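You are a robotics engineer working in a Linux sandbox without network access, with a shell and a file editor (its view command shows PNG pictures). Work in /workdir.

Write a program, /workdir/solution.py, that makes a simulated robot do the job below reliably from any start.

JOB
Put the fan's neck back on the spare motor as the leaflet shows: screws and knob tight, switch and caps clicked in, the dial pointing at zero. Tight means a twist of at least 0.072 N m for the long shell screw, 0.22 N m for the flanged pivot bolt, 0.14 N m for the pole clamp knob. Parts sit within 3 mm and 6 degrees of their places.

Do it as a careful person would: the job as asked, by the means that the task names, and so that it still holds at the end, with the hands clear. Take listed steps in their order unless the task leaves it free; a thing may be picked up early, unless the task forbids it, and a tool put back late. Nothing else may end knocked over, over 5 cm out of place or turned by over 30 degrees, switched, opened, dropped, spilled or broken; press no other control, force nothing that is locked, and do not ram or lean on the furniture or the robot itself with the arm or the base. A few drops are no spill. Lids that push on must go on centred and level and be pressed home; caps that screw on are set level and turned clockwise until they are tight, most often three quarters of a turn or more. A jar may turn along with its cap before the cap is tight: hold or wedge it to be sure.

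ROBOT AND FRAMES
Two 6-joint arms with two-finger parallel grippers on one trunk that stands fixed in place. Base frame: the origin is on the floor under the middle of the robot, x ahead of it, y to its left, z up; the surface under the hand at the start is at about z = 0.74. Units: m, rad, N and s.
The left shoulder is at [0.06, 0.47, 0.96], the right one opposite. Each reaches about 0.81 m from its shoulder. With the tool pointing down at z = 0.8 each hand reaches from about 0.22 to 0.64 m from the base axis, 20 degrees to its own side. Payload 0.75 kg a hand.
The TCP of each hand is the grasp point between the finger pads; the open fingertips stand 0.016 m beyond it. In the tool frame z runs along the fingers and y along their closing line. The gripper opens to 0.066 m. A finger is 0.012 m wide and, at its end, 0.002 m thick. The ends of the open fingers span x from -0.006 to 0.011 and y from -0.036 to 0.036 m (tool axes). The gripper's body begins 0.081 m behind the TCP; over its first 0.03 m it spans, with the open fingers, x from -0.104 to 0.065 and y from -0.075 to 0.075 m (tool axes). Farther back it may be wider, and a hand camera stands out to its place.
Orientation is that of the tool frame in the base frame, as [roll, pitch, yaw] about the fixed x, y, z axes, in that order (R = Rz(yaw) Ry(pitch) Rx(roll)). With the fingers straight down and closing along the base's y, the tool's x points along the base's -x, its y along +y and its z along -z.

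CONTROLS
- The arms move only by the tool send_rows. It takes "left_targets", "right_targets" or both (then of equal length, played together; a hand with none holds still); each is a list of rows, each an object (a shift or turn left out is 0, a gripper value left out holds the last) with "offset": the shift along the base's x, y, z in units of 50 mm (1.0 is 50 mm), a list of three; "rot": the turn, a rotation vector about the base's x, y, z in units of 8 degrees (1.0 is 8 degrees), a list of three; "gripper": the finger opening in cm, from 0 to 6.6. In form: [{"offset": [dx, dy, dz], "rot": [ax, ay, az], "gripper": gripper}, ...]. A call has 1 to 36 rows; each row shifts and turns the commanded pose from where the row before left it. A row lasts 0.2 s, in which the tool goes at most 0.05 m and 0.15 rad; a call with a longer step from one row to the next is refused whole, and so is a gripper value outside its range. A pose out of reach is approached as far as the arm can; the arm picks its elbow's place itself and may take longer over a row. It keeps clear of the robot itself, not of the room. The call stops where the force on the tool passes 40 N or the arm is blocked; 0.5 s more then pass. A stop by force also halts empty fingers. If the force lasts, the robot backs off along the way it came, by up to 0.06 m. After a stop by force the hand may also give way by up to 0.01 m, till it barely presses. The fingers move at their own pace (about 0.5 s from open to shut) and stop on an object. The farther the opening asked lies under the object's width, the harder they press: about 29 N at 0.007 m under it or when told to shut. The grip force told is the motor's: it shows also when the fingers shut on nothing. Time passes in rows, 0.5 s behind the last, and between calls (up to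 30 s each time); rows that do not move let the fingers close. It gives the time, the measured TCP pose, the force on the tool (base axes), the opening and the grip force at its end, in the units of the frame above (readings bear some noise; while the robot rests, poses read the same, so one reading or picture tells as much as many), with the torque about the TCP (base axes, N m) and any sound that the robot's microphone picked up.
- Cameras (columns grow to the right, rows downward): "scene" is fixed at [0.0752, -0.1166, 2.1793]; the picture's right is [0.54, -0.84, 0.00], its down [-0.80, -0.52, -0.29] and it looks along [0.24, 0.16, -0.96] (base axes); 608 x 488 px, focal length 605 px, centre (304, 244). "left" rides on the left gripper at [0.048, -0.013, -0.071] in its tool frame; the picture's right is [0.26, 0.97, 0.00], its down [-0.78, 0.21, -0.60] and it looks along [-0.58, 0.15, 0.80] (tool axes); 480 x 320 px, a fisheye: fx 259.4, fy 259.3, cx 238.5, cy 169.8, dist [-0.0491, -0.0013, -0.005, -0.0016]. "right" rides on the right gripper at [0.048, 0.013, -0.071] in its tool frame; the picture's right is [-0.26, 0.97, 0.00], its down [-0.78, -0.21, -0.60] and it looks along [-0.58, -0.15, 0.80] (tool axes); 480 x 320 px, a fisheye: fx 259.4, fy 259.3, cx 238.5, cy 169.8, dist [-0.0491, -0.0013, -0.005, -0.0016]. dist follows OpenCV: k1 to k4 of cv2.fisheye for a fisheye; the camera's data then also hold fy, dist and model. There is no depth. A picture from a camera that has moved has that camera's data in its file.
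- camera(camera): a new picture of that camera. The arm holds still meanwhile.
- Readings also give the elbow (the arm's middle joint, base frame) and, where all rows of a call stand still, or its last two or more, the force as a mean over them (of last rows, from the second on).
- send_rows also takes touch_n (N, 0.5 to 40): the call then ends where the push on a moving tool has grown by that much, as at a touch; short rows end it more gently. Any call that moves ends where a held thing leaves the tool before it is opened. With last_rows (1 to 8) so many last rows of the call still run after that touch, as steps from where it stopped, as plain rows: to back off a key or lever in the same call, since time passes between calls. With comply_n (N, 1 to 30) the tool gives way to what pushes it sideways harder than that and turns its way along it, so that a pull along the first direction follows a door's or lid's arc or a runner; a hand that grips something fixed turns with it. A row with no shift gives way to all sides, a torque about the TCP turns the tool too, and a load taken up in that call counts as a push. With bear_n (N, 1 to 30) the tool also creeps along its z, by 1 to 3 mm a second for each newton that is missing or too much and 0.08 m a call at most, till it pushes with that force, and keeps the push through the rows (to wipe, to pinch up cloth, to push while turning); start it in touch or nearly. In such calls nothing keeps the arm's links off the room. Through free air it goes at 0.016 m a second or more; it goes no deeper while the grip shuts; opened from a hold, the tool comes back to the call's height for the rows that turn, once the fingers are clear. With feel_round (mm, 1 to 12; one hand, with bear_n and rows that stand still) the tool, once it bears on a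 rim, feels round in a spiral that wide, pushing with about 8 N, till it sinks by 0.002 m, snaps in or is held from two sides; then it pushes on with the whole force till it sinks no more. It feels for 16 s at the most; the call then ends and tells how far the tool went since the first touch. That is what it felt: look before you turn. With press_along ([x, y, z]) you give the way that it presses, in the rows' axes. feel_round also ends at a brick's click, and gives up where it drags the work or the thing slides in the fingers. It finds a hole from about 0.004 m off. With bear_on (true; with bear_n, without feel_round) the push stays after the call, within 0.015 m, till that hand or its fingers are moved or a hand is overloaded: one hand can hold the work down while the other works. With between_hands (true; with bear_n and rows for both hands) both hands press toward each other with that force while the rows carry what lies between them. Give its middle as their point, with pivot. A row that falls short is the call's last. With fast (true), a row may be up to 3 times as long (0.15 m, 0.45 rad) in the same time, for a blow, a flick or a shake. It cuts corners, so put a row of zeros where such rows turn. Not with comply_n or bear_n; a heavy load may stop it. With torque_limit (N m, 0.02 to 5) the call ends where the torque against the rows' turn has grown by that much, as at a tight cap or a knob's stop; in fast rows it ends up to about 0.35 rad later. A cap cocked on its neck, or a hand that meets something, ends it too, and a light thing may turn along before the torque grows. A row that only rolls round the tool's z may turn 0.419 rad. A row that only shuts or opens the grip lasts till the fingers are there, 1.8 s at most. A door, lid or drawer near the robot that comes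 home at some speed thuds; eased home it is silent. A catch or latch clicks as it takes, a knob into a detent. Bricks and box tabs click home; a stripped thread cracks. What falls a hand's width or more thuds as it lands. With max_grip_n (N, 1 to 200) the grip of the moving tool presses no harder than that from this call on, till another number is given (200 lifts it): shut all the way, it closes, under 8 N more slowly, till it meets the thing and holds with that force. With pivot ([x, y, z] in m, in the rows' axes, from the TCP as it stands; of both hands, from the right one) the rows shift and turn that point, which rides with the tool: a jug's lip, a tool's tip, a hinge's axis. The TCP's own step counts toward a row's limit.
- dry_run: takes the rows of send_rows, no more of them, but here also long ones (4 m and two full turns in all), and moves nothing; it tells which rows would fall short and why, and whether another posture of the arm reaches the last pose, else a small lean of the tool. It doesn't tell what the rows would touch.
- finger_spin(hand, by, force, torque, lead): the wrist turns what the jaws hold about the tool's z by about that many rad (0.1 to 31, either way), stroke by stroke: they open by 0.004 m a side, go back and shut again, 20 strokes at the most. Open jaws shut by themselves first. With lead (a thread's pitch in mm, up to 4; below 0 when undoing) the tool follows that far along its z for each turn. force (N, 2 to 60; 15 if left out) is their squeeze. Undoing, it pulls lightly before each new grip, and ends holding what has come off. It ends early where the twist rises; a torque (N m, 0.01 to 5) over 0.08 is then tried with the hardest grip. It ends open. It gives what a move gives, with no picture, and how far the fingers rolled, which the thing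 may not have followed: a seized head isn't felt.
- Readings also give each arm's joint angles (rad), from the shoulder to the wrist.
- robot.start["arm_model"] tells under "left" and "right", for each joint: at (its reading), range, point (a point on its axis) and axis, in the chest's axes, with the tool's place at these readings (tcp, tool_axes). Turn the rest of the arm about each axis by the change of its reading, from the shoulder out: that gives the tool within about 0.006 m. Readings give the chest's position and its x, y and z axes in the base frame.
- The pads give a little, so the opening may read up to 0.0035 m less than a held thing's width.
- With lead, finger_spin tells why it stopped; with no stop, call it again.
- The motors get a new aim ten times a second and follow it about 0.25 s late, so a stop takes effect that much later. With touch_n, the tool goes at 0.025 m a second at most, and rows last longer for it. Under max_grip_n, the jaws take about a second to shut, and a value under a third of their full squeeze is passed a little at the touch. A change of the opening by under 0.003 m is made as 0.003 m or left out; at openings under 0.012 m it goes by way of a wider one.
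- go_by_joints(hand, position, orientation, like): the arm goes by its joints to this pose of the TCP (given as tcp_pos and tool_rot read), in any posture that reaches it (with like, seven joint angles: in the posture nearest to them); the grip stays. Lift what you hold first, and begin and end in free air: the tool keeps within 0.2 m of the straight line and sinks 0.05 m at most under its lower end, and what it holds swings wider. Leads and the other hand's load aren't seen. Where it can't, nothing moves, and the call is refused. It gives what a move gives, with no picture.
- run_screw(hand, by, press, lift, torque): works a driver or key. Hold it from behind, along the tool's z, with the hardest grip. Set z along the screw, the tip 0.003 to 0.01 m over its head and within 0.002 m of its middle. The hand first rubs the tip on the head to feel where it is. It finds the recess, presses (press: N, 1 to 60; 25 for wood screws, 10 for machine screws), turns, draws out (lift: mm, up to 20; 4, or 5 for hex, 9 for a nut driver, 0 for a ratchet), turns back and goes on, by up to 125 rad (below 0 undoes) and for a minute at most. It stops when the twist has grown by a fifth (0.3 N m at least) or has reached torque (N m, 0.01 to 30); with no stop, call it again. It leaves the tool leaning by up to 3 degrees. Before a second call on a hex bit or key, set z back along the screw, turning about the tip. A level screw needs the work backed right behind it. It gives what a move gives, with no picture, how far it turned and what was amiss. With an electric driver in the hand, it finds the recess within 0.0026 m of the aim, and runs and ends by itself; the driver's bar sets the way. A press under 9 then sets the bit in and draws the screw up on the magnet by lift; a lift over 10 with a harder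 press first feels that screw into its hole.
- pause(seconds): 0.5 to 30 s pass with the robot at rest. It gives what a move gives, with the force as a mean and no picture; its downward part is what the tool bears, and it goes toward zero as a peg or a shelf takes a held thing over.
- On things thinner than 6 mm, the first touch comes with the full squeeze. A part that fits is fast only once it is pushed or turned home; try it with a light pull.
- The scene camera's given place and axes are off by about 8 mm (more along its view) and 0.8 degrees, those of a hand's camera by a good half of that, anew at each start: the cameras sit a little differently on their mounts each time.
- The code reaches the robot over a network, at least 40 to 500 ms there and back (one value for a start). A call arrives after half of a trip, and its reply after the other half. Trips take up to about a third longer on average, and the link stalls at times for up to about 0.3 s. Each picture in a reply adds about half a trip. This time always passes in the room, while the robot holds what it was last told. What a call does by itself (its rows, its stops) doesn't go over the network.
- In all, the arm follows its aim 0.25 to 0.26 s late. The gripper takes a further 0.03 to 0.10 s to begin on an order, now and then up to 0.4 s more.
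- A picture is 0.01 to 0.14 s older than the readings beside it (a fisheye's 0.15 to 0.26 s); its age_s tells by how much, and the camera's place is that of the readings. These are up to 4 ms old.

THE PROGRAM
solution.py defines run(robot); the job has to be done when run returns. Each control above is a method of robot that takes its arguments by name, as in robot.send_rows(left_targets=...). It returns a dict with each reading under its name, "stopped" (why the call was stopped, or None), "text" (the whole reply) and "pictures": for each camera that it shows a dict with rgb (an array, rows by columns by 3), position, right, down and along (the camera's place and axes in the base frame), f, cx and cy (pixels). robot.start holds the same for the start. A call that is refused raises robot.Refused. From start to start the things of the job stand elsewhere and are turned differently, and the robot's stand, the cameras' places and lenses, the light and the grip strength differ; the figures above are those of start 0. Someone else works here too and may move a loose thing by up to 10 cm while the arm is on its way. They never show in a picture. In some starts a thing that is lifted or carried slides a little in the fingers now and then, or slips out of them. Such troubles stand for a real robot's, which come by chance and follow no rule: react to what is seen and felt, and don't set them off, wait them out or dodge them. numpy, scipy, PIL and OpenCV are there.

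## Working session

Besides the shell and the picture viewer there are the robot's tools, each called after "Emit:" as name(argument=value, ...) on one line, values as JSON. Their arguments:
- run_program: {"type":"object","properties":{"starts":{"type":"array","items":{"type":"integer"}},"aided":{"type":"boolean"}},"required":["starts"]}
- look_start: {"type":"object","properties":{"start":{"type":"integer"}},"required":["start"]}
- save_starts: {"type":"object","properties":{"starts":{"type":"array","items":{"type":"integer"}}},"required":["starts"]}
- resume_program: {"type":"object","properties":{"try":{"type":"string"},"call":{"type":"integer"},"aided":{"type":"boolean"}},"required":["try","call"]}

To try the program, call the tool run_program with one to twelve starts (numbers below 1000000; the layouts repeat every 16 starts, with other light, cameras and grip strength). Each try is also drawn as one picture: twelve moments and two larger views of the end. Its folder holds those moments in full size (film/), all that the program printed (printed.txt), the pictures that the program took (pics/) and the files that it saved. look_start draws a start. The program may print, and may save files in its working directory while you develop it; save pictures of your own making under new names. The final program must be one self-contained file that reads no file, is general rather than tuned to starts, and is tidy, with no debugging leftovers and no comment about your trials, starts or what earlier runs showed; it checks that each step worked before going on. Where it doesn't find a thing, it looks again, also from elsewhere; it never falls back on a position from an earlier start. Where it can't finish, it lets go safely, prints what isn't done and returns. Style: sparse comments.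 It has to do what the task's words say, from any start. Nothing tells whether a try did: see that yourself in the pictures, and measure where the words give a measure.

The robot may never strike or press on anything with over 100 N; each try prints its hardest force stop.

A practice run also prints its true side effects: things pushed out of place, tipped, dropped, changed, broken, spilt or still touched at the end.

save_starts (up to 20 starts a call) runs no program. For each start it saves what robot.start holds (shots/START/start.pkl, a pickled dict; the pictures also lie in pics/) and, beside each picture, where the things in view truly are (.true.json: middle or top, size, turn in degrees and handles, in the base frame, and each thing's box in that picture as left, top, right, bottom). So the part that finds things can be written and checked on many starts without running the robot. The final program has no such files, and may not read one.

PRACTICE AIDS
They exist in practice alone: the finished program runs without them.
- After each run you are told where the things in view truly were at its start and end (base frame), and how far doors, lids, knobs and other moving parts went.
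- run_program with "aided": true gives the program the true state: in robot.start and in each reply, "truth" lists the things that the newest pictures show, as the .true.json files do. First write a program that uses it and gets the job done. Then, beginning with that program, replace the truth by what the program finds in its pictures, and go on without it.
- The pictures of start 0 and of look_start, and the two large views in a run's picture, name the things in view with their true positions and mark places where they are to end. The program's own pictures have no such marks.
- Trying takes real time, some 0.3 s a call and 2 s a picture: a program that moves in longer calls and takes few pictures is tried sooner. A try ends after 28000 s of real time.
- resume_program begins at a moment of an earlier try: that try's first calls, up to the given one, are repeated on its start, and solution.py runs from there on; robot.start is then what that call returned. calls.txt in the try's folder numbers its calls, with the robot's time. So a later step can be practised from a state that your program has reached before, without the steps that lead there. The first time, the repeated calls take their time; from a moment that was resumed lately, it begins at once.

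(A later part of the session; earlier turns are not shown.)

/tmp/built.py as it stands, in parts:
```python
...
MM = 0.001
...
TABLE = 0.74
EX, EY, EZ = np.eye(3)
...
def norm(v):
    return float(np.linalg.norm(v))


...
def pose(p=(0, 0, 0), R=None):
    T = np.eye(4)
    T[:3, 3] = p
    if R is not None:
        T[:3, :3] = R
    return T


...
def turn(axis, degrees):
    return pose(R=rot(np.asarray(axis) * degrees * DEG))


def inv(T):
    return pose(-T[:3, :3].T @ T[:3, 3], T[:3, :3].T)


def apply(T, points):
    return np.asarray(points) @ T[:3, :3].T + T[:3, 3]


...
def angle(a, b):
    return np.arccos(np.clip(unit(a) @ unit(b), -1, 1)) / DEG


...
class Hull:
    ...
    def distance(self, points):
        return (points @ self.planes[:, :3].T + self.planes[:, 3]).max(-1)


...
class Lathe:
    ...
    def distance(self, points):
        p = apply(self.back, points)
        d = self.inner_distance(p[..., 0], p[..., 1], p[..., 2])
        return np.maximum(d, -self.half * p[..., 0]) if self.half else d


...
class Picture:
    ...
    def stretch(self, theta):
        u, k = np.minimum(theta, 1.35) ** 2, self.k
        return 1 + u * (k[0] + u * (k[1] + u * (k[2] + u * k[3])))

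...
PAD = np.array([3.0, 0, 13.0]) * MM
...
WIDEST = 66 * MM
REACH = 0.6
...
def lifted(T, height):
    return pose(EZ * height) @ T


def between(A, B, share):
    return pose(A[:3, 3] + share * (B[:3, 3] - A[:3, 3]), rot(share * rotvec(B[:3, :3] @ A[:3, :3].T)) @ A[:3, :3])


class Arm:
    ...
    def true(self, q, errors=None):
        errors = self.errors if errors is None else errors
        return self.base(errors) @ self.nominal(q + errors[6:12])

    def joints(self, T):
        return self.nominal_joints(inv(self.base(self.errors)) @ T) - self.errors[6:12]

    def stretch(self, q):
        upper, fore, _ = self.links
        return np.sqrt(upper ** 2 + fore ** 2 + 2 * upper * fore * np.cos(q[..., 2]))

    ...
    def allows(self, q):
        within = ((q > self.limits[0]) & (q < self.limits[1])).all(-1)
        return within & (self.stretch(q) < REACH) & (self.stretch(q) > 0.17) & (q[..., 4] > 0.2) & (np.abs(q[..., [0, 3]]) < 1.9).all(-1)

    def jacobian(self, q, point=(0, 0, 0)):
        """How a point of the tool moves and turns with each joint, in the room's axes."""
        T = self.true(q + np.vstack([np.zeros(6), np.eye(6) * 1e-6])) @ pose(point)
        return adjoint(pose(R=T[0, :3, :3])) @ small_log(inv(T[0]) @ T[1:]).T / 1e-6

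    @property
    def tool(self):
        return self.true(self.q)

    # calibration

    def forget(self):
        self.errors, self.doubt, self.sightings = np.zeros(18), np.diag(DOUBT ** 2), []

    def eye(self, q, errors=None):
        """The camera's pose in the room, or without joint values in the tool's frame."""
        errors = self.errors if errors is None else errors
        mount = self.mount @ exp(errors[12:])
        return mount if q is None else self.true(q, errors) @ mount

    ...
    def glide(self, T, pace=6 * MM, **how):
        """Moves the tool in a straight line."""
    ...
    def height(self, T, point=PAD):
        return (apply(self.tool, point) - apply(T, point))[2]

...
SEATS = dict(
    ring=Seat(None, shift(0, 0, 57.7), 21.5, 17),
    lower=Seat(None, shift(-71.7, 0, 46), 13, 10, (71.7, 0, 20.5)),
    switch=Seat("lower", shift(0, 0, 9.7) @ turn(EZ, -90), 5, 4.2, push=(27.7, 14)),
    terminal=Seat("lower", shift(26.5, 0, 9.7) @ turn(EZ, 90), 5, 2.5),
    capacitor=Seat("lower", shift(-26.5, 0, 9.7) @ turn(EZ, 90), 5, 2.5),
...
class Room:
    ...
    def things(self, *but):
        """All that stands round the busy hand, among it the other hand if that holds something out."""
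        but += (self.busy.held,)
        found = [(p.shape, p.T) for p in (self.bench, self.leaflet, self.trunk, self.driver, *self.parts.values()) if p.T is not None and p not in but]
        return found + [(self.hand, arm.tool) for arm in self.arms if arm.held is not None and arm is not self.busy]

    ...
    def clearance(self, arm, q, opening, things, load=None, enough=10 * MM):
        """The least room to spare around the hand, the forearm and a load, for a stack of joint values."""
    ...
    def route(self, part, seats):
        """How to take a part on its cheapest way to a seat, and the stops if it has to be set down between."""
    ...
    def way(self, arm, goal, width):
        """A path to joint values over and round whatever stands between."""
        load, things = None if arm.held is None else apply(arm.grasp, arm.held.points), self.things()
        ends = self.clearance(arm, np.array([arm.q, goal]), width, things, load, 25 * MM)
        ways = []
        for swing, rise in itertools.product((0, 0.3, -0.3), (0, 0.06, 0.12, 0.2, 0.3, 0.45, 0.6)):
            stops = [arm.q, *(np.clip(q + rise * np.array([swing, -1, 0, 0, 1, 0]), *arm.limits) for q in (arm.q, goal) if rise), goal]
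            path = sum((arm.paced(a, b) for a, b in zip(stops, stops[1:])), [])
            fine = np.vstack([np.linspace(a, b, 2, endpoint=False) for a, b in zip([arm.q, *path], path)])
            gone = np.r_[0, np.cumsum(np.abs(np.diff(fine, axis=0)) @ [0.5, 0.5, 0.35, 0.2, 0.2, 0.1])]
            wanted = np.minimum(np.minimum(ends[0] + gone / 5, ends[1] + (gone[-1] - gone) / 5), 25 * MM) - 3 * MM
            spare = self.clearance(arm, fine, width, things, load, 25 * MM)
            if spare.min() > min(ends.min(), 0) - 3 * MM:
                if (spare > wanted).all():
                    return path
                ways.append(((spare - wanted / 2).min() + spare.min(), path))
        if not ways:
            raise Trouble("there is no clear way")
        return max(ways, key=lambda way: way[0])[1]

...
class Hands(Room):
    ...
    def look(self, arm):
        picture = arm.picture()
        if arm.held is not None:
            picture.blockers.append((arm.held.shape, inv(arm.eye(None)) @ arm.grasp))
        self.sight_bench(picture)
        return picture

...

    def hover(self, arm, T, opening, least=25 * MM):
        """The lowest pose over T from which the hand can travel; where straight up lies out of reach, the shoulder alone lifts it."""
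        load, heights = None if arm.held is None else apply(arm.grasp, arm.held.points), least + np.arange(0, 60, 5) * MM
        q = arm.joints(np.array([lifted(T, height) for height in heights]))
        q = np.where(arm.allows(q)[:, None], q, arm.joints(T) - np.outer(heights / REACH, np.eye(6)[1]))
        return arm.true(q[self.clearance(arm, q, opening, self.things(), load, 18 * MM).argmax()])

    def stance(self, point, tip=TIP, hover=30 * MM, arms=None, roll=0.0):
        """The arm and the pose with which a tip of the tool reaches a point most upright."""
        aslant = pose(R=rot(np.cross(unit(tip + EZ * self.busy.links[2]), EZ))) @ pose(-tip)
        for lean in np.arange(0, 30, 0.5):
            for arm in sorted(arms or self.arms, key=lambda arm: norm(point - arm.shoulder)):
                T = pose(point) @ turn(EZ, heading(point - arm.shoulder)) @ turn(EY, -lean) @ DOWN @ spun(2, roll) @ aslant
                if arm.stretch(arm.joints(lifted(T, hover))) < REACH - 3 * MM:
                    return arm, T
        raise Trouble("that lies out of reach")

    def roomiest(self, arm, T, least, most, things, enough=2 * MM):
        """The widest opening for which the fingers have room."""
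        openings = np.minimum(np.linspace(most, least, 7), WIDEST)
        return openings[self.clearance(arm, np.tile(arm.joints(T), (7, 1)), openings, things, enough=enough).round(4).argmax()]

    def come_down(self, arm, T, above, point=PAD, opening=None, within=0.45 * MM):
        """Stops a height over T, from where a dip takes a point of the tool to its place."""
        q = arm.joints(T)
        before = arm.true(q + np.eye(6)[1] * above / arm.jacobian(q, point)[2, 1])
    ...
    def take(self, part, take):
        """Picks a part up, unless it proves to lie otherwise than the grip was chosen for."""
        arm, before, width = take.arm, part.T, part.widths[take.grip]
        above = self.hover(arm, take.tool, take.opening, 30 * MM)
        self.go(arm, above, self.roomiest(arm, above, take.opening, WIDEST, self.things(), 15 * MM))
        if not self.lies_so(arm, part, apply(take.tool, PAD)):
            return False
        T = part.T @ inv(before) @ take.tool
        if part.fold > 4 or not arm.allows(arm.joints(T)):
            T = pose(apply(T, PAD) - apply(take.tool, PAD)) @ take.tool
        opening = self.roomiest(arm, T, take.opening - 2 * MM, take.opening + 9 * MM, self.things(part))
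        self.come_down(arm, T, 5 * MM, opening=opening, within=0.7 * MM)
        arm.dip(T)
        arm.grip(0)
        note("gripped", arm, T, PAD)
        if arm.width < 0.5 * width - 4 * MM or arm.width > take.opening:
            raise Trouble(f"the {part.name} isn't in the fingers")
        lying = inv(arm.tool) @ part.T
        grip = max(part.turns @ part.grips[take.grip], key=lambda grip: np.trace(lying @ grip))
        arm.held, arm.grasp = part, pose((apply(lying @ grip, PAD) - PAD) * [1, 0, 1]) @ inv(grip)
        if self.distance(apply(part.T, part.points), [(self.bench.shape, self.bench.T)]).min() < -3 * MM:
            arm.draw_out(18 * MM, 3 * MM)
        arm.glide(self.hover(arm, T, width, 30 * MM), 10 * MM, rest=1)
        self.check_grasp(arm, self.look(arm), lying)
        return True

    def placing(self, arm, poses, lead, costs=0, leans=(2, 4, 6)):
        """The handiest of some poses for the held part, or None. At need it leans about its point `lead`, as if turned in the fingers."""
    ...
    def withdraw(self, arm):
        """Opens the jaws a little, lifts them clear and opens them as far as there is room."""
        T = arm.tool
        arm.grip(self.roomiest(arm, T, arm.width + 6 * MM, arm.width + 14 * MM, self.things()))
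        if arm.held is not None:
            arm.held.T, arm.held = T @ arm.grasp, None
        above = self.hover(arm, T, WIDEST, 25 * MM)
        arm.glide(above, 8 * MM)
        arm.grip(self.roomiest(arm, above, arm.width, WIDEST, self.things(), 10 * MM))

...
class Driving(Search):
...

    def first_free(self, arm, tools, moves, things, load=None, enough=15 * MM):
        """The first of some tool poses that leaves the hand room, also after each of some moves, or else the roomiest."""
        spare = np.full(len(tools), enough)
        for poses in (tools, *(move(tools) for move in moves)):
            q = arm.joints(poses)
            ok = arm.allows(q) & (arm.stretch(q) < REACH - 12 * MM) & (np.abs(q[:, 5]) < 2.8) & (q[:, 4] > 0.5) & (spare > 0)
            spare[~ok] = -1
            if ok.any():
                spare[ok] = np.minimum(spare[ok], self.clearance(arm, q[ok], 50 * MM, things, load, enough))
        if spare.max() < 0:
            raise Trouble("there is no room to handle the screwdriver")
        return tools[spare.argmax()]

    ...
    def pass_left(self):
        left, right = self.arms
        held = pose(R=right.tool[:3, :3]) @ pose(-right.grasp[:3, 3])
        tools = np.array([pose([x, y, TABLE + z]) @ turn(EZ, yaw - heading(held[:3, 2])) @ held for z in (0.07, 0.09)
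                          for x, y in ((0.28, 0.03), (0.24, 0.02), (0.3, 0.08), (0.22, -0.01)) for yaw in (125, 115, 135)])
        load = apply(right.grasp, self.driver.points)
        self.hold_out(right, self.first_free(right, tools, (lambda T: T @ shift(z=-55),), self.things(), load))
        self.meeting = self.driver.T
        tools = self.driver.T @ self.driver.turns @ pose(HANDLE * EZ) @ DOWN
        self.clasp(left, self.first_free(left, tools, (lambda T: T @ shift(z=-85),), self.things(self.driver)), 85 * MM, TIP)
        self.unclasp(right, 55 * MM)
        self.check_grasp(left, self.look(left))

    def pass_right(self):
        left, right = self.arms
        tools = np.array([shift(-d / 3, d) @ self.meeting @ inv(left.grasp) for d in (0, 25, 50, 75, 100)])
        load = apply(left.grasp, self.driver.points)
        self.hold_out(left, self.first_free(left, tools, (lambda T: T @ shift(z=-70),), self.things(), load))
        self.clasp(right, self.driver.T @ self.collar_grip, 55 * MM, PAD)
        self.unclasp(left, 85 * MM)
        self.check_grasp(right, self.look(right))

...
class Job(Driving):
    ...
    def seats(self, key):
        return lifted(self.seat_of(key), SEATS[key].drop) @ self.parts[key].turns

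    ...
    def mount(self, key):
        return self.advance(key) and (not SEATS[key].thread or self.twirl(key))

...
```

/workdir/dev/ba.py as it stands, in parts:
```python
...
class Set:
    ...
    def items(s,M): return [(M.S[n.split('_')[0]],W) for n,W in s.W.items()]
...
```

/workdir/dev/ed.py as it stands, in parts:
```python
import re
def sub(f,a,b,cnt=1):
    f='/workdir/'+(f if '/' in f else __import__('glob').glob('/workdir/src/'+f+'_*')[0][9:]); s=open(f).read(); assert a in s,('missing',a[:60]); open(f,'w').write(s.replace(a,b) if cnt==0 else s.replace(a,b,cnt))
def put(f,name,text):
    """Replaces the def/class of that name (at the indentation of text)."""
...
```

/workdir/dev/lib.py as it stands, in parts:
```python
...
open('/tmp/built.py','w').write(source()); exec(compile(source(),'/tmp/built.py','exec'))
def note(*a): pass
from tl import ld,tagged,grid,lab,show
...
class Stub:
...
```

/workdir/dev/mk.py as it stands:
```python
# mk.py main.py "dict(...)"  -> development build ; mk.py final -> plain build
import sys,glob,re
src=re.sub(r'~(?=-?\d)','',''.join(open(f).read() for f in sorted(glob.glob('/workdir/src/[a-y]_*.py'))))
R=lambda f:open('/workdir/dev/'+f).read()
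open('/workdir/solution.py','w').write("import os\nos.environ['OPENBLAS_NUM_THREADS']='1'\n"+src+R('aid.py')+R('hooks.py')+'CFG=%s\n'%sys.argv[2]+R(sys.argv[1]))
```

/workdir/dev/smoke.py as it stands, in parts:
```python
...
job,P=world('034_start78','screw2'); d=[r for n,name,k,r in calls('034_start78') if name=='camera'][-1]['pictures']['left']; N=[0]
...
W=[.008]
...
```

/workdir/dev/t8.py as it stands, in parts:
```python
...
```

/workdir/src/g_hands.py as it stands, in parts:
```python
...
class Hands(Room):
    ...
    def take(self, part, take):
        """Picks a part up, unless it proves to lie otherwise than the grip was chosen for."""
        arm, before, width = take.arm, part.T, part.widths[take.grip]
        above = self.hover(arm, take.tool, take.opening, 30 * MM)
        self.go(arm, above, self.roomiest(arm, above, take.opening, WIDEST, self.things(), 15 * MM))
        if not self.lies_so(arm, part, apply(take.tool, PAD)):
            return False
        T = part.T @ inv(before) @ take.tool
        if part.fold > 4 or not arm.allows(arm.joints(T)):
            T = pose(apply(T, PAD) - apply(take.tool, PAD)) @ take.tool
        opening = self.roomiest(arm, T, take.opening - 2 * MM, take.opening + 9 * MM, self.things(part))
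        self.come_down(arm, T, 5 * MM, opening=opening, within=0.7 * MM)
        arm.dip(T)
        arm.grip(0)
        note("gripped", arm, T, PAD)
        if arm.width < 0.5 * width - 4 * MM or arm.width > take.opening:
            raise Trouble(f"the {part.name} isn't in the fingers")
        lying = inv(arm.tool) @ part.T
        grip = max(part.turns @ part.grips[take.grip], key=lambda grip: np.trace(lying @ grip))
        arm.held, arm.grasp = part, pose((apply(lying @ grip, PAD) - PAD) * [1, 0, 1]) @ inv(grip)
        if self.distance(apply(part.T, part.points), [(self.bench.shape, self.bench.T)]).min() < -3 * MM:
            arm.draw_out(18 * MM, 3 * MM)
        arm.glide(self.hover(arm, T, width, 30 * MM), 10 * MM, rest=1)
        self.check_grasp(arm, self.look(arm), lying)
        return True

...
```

View /workdir/v/a.png

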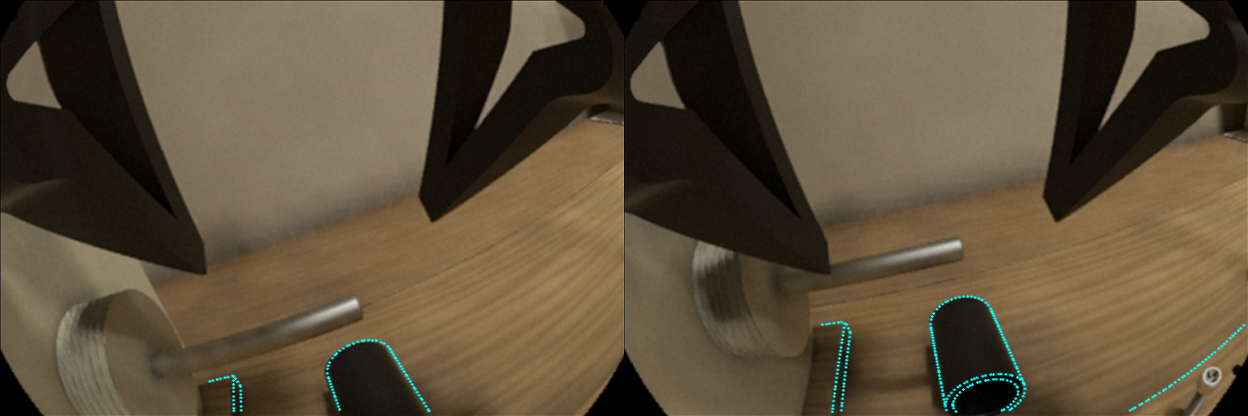

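```bash
cd /workdir/dev; export OMP_NUM_THREADS=1 OPENBLAS_NUM_THREADS=1; cat > /tmp/e.py <<'EOF'
from ed import *
put('g','hover','''
    def hover(self, arm, T, opening, least=25 * MM):
        """The lowest pose over T from which the hand can travel; where straight up lies out of reach, the shoulder alone lifts it."""
        heights = least + np.arange(0, 60, 5) * MM
        q = arm.joints(np.array([lifted(T, height) for height in heights]))
        q = np.where(arm.allows(q)[:, None], q, arm.joints(T) - np.outer(heights / REACH, np.eye(6)[1]))
        above = arm.true(q[self.clearance(arm, q, opening, self.things(), arm.load, 18 * MM).argmax()])
        return above if apply(T, PAD)[2] > TABLE + 62 * MM else self.aslant(arm, T, opening, above)

    def aslant(self, arm, T, opening, above):
        """Where something overhangs the way from T to a pose above, the end of a better way."""
        def spare(end):
            q = arm.joints(np.array([between(T, end, share) for share in np.linspace(0, 1, 21)]))
            return self.clearance(arm, q, opening, self.things(), arm.load, 18 * MM) - (arm.stretch(q) > REACH) - ~arm.allows(q[-1])

        def worth(end):
            room = spare(end)
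            return np.minimum(room - 5 * MM, 0).sum() + room[-1] / 2 - norm((end - T)[:3, 3]) / 30

        room = spare(above)
        if room.min() > min(room[0], 4 * MM) - 1 * MM:
            return above
        ways = itertools.product((30, 45, 65), (25, 45, 70), range(0, 360, 30))
        return max([above, *(pose(turn(EZ, yaw)[:3, :3] @ [aside, 0, up] * MM) @ T for up, aside, yaw in ways)], key=worth)
''')
sub('d','''    # calibration
''','''    @property
    def load(self):
        """Points of the held part in the tool's frame."""
        return np.zeros((0, 3)) if self.held is None else apply(self.grasp, self.held.points)

    # calibration
''')
sub('f','''        load, things = None if arm.held is None else apply(arm.grasp, arm.held.points), self.things()''','''        load, things = arm.load, self.things()''')
sub('g','''above = self.hover(arm, take.tool, take.opening, 30 * MM)''','''above = self.hover(arm, lifted(take.tool, 10 * MM), min(take.opening + 4 * MM, WIDEST), 20 * MM)''')
sub('g','''arm.glide(self.hover(arm, T, width, 30 * MM), 10 * MM, rest=1)''','''arm.glide(self.hover(arm, lifted(T, arm.height(T)), width, 30 * MM - arm.height(T)), 10 * MM, rest=1)''')
sub('i','''        load = apply(right.grasp, self.driver.points)
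''','');sub('i','''        load = apply(left.grasp, self.driver.points)
''','')
sub('i','''self.things(), load))''','''self.things()))''',0)
sub('i','things, load=None, enough=15','things, enough=15');sub('i','things, load, enough))','things, arm.load, enough))')
EOF
PYTHONPATH=. python /tmp/e.py; cat > u3.py <<'EOF'
from lib import *
for run in sys.argv[1:]:
  for key in SEATS:
    if not glob.glob('/workdir/runs/%s/state_%s.pkl'%(run,key)): continue
    S=pickle.load(open('/workdir/runs/%s/state_%s.pkl'%(run,key),'rb'))
    if key=='ring': room=Job(Stub(S['start']))
    room.bench.T,room.leaflet.T,room.driver.T=S['bench'],S['leaflet'],S['driver']
    for k,v in S['parts'].items(): room.parts[k].T,room.parts[k].sure,room.parts[k].fitted=v
    for a,x in zip(room.arms,S['arms']): a.__dict__.update(x); a.held=None
    p=room.parts[key]
    if p.T is None: continue
    t,stops=room.route(p,room.seats(key))
    if not np.isfinite(t.cost): print(run,key,'inf'); continue
    arm=room.busy=t.arm; out=[]; t0=time.time()
    for T,w,least,held in((lifted(t.tool,10*MM),min(t.opening+4*MM,WIDEST),20*MM,None),(t.tool,p.widths[t.grip],30*MM,p)):
        arm.held,arm.grasp=held,inv(t.tool)@p.T; E=room.hover(arm,T,w,least); d=apply(E-T,PAD)*1e3
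        if norm(d[:2])>8: out.append((d.round(),(room.clearance(arm,arm.joints(np.array([between(T,E,s) for s in np.linspace(0,1,9)])),w,room.things(),arm.load,18*MM)*1e3).round()))
    arm.held=None
    if out or key[:5]=='screw':
        st=''
        if key[:5]=='screw' and not stops:
            arm.held,arm.width=p,p.widths[t.grip]; g=room.placing(arm,room.seats(key),SEATS[key].lead); st='stretch %.3f'%arm.stretch(arm.joints(g@inv(arm.grasp))); arm.held=None
        print(run,key,'%.1f'%t.cost,arm.side,'via' if stops else 'direct','tilt %.0f'%angle(t.tool[:3,2],-EZ),st,*out,'%.1fs'%(time.time()-t0))
EOF
(python u3.py 037_start122 037_start112 037_start113 037_start125 037_start117 037_start126 > /tmp/o1 2>&1 & python u3.py 037_start124 037_start114 037_start116 037_start118 037_start119 037_start121 > /tmp/o2 2>&1; wait); cat /tmp/o1 /tmp/o2 | sed 's/array//g' | cut -c1-250
```

```text
037_start122 sleeve 2.8 right via tilt 35  (([-22., -13.,  30.]), ([ 6.,  6.,  7.,  9., 12., 16., 17., 18., 18.])) (([-13., -22.,  30.]), ([ 2.,  8.,  9., 11., 14., 16., 18., 18., 18.])) 1.7s
037_start122 screw1 2.1 right direct tilt 45 stretch 0.556 (([-70.,   0.,  65.]), ([-12., -11.,  -2.,   7.,  16.,  18.,  18.,  18.,  18.])) 0.8s
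037_start122 screw2 0.9 right direct tilt 30 stretch 0.541 (([70.,  0., 65.]), ([-12., -11.,  -2.,   7.,  16.,  18.,  18.,  18.,  18.])) 0.6s
037_start122 knob 0.7 right direct tilt 22  (([ 12., -22.,  30.]), ([ 6.,  8., 11., 14., 16., 18., 18., 18., 18.])) 0.6s
037_start112 screw1 2.1 left direct tilt 38 stretch 0.424 (([-70.,   0.,  65.]), ([-12., -11.,  -2.,   7.,  16.,  18.,  18.,  18.,  18.])) 0.8s
037_start112 screw2 2.5 left direct tilt 45 stretch 0.553 (([-70.,   0.,  65.]), ([-12., -11.,  -2.,   7.,  16.,  18.,  18.,  18.,  18.])) 0.8s
037_start113 sleeve 0.8 left direct tilt 7  (([-22.,  12.,  30.]), ([ 3.,  8., 10., 13., 17., 18., 18., 18., 18.])) 1.0s
037_start113 screw1 2.0 left direct tilt 38 stretch 0.426 (([-70.,   0.,  65.]), ([-12., -11.,  -2.,   7.,  16.,  18.,  18.,  18.,  18.])) 0.9s
037_start113 screw2 1.4 right direct tilt 38 stretch 0.559 (([70.,  0., 65.]), ([-12., -11.,  -2.,   7.,  16.,  18.,  18.,  18.,  18.])) 0.9s
037_start125 screw1 1.4 right direct tilt 38 stretch 0.542 (([70.,  0., 65.]), ([-12., -11.,  -2.,   7.,  16.,  18.,  18.,  18.,  18.])) 0.7s
037_start125 screw2 0.5 right direct tilt 23 stretch 0.530 (([70.,  0., 65.]), ([-12., -11.,  -2.,   7.,  16.,  18.,  18.,  18.,  18.])) 0.7s
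037_start117 screw1 1.8 left direct tilt 38 stretch 0.547 (([-70.,   0.,  65.]), ([-12., -11.,  -2.,   7.,  16.,  18.,  18.,  18.,  18.])) 0.8s
037_start117 screw2 2.3 left direct tilt 45 stretch 0.548 (([-70.,   0.,  65.]), ([-12., -11.,  -2.,   7.,  16.,  18.,  18.,  18.,  18.])) 0.7s
037_start126 screw1 1.9 left direct tilt 38 stretch 0.424 (([-70.,   0.,  65.]), ([-12., -11.,  -2.,   7.,  16.,  18.,  18.,  18.,  18.])) 0.8s
037_start126 screw2 2.4 left direct tilt 45 stretch 0.553 (([-70.,   0.,  65.]), ([-12., -11.,  -2.,   7.,  16.,  18.,  18.,  18.,  18.])) 0.7s
037_start124 sleeve 7.8 left via tilt 50  (([-70.,   0.,  45.]), ([ 1.,  6., 11., 11., 11., 15., 18., 18., 18.])) (([-70.,   0.,  65.]), ([-0.,  6., 10., 14., 14., 14., 12., 12., 18.])) 1.8s
037_start124 screw1 1.2 left direct tilt 30 stretch 0.384 (([-70.,   0.,  65.]), ([-12., -11.,  -2.,   7.,  16.,  18.,  18.,  18.,  18.])) 0.8s
037_start124 screw2 1.5 left direct tilt 38 stretch 0.480 (([-70.,   0.,  65.]), ([-12., -11.,  -2.,   7.,  16.,  18.,  18.,  18.,  18.])) 0.7s
037_start114 screw1 0.5 left direct tilt 23 stretch 0.361 (([-70.,   0.,  65.]), ([-12., -11.,  -2.,   7.,  16.,  18.,  18.,  18.,  18.])) 0.8s
037_start114 screw2 0.8 left direct tilt 23 stretch 0.447 (([-70.,   0.,  65.]), ([-12., -11.,  -2.,   7.,  16.,  18.,  18.,  18.,  18.])) 0.7s
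037_start116 screw1 0.1 left direct tilt 8 stretch 0.377 (([-70.,   0.,  65.]), ([-12., -11.,  -2.,   7.,  16.,  18.,  18.,  18.,  18.])) 0.7s
037_start116 screw2 0.2 left direct tilt 8 stretch 0.408 (([-70.,   0.,  65.]), ([-12., -11.,  -2.,   7.,  11.,  18.,  18.,  18.,  18.])) 0.6s
037_start118 screw1 0.1 left direct tilt 8 stretch 0.358 (([-70.,   0.,  65.]), ([-12., -11.,  -2.,   7.,  16.,  18.,  18.,  18.,  18.])) 0.7s
037_start118 screw2 0.1 left direct tilt 8 stretch 0.402 (([-70.,   0.,  65.]), ([-12., -11.,  -2.,   7.,  16.,  18.,  18.,  18.,  18.])) 0.7s
037_start119 screw1 0.5 left direct tilt 23 stretch 0.362 (([-70.,   0.,  65.]), ([-12., -11.,  -2.,   7.,  16.,  18.,  18.,  18.,  18.])) 0.8s
037_start119 screw2 0.8 left direct tilt 23 stretch 0.446 (([-70.,   0.,  65.]), ([-12., -11.,  -2.,   7.,  16.,  18.,  18.,  18.,  18.])) 0.7s
037_start121 screw1 0.1 left direct tilt 8 stretch 0.350 (([-70.,   0.,  65.]), ([-12., -11.,  -2.,   7.,  16.,  18.,  18.,  18.,  18.])) 0.6s
037_start121 screw2 0.1 left direct tilt 8 stretch 0.392 (([-70.,   0.,  65.]), ([-12., -11.,  -2.,   7.,  16.,  18.,  18.,  18.,  18.])) 0.6s
```

```bash
cd /workdir/dev; export OMP_NUM_THREADS=1 OPENBLAS_NUM_THREADS=1; cat > /tmp/e.py <<'EOF'
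from ed import *
sub('g','''        return above if apply(T, PAD)[2] > TABLE + 62 * MM else self.aslant(arm, T, opening, above)
''','''        return above if apply(T, PAD)[2] > TABLE + 62 * MM or self.in_hole(arm, T) else self.aslant(arm, T, opening, above)

    def in_hole(self, arm, T):
        return arm.held is not None and self.distance(apply(T, arm.load), [(self.bench.shape, self.bench.T)]).min() < -3 * MM
''')
sub('g','''        if self.distance(apply(part.T, part.points), [(self.bench.shape, self.bench.T)]).min() < -3 * MM:''','''        if self.in_hole(arm, arm.tool):''')
EOF
PYTHONPATH=. python /tmp/e.py; head -30 smoke.py; (timeout 500 python t8.py 035_start100:washer:screw2 035_start109:washer:screw2 > /tmp/o1 2>&1 & timeout 500 python u3.py 037_start122 > /tmp/o2 2>&1; wait); cat /tmp/o1 /tmp/o2 | cut -c1-200
```

```text
import lib,traceback
from lib import *
job,P=world('034_start78','screw2'); d=[r for n,name,k,r in calls('034_start78') if name=='camera'][-1]['pictures']['left']; N=[0]
class R(Stub):
    def camera(s,camera): return {'pictures':{camera:d}}
    def send_rows(s,**k):
        for side in('left','right'):
            for r in k.get(side+'_targets',[]):
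                if 'gripper' in r: job.arms[side=='right'].width=max(r['gripper']/100,W[0])
    def go_by_joints(s,**k): pass
W=[.008]
def mv(a,aim,reply,mend=True): a.aim=aim; a.q=aim-(a.aim_for(aim,a.way)-aim); a.force=np.zeros(3); N[0]+=1
Arm.moved=mv; job.robot=R(job.robot.start)
for a in job.arms: a.robot=job.robot; a.q=job.parked(a); a.aim=a.q; a.held=None
class F: score=.5; count=100
job.refine=lambda *a,**k:F; job.check_grasp=lambda *a:None; job.sight_bench=lambda p:None
for w,f in ((.008,lambda:job.mount('screw2')),(.027,lambda:job.drive('screw2')),(.027,job.stow_driver),(.02,lambda:job.mount('washer')),(.02,lambda:job.drive('bolt')),(.02,job.clear_hands),(.03,lambda:job.twirl('knob'))):
    W[0]=w; n=N[0]
    try: print(f(),N[0]-n)
    except Trouble as e: print('Trouble',e,N[0]-n)
035_start100:washer:screw2 10.6 left via tilt 16 az 152 slope -15 w 8 open 20 bite 4.0 spare -1.2 q4 1.11 q5 1.6 [-12.2  -15.98   1.59] 7.7s
035_start100:washer:screw2 10.3 left via tilt 16 az 144 slope -16 w 8 open 20 bite 4.0 spare -1.0 q4 1.13 q5 1.5 [-11.97 -15.72   1.64] 7.7s
035_start100:washer:screw2 10.4 left via tilt 16 az 142 slope -15 w 8 open 20 bite 4.0 spare -1.0 q4 1.12 q5 1.5 [-11.95 -15.61   1.5 ] 7.6s
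035_start109:washer:screw2 0.3 right via tilt 3 az 60 slope -0 w 8 open 15 bite 4.0 spare 1.5 q4 0.92 q5 -0.4 [ 8.93 18.48  1.12] 1.3s
035_start109:washer:screw2 0.3 right via tilt 3 az 60 slope -0 w 8 open 15 bite 4.0 spare 1.5 q4 0.92 q5 -0.4 [ 8.93 18.48  1.12] 1.3s
035_start109:washer:screw2 0.3 right via tilt 3 az 60 slope -0 w 8 open 15 bite 4.0 spare 1.5 q4 0.92 q5 -0.4 [ 8.93 18.48  1.12] 1.3s
037_start122 sleeve 2.8 right via tilt 35  (array([-22., -13.,  30.]), array([ 6.,  6.,  7.,  9., 12., 16., 17., 18., 18.])) (array([-13., -22.,  30.]), array([ 2.,  8.,  9., 11., 14., 16., 18., 18., 
037_start122 screw1 2.1 right direct tilt 45 stretch 0.556 0.0s
037_start122 screw2 0.9 right direct tilt 30 stretch 0.541 0.0s
037_start122 knob 0.7 right direct tilt 22  (array([ 12., -22.,  30.]), array([ 6.,  8., 11., 14., 16., 18., 18., 18., 18.])) 0.6s
```

```bash
cd /workdir/dev; export OMP_NUM_THREADS=1 OPENBLAS_NUM_THREADS=1; sed -i "s/^for w,f in ((.008,lambda:job.mount('screw2')),/job.seated=lambda *a:True\nfor w,f in ((.008,lambda:job.mount('screw2')),(.008,lambda:job.twirl('screw2')),/" smoke.py; sed -i "s/^def note(\*a): pass/def note(*a): pass/" lib.py; timeout 500 python smoke.py; python mk.py m_job.py "dict(limit=6500, calls=800)"; rm -rf ../src_038; cp -r ../src ../src_038; df -h /workdir | tail -1; du -sh ../runs
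```

```text
False 32
True 101
Trouble the right shell screw doesn't get tight 276
True 25
False 21
Trouble the pivot bolt doesn't get tight 509
None 27
Trouble the clamp knob doesn't get tight 365
/dev/vda        252G  9.1G   73G  12% /
7.2G	../runs
```

```bash
cd /workdir/dev; export OMP_NUM_THREADS=1 OPENBLAS_NUM_THREADS=1; sed '/^for w,f/,$d' smoke.py > /tmp/s.py; cat >> /tmp/s.py <<'EOF'
lib.note=lambda w,*a: print(w,end=' ') if w!='route' else print(w,a[1][:1],a[2] is not None)
job.check_screw=lambda arm:[job.look(arm)]
for k,w in(('screw2',.008),('screw2',.008),('washer',.027),('washer',.027),('bush',.015),('bush',.015)):
    W[0]=w; print(k,job.mount(k))
EOF
PYTHONPATH=. timeout 500 python /tmp/s.py | cut -c1-300
```

```text
Traceback (most recent call last):
  File "/tmp/s.py", line 1, in <module>
    import lib,traceback
  File "/workdir/dev/lib.py", line 4, in <module>
    open('/tmp/built.py','w').write(source()); exec(compile(source(),'/tmp/built.py','exec'))
                                               ~~~~^^^^^^^^^^^^^^^^^^^^^^^^^^^^^^^^^^^^^^^^^^
  File "/tmp/built.py", line 7, in <module>
    import cv2
ModuleNotFoundError: No module named 'cv2'
```

```bash
cd /workdir/dev; export OMP_NUM_THREADS=1 OPENBLAS_NUM_THREADS=1; cp /tmp/s.py smoke2.py; timeout 500 python smoke2.py | cut -c1-300
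```

```text
route (np.float64(2.3784939186603142),) False
settled sink sink sink sink gripped sink sink sink sink sink sink sink settled picture sink sink sink sink sink sink sink sink sink sink sink sink sink inserted snapshot settled stroke stroke stroke stroke stroke stroke stroke stroke stroke stroke stroke stroke stroke stroke stroke stroke stroke scr
snapshot settled stroke stroke stroke stroke stroke stroke stroke stroke stroke stroke settled stroke screw2 True
route (np.float64(0.0024625040578443247),) True
settled sink sink sink sink gripped settled sink sink sink sink washer False
route (np.float64(0.15155235955878685),) False
settled sink sink sink sink gripped settled picture sink sink sink sink sink inserted washer True
route (np.float64(0.670907769039078),) False
settled sink sink sink sink gripped settled picture sink sink sink sink sink sink inserted press press press press press press press press inserted settled sink sink sink bush False
route (np.float64(0.001274202071712485),) False
settled sink sink sink sink gripped settled picture sink sink sink sink sink sink inserted press press press press press press press press inserted settled sink sink sink sink bush False
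```

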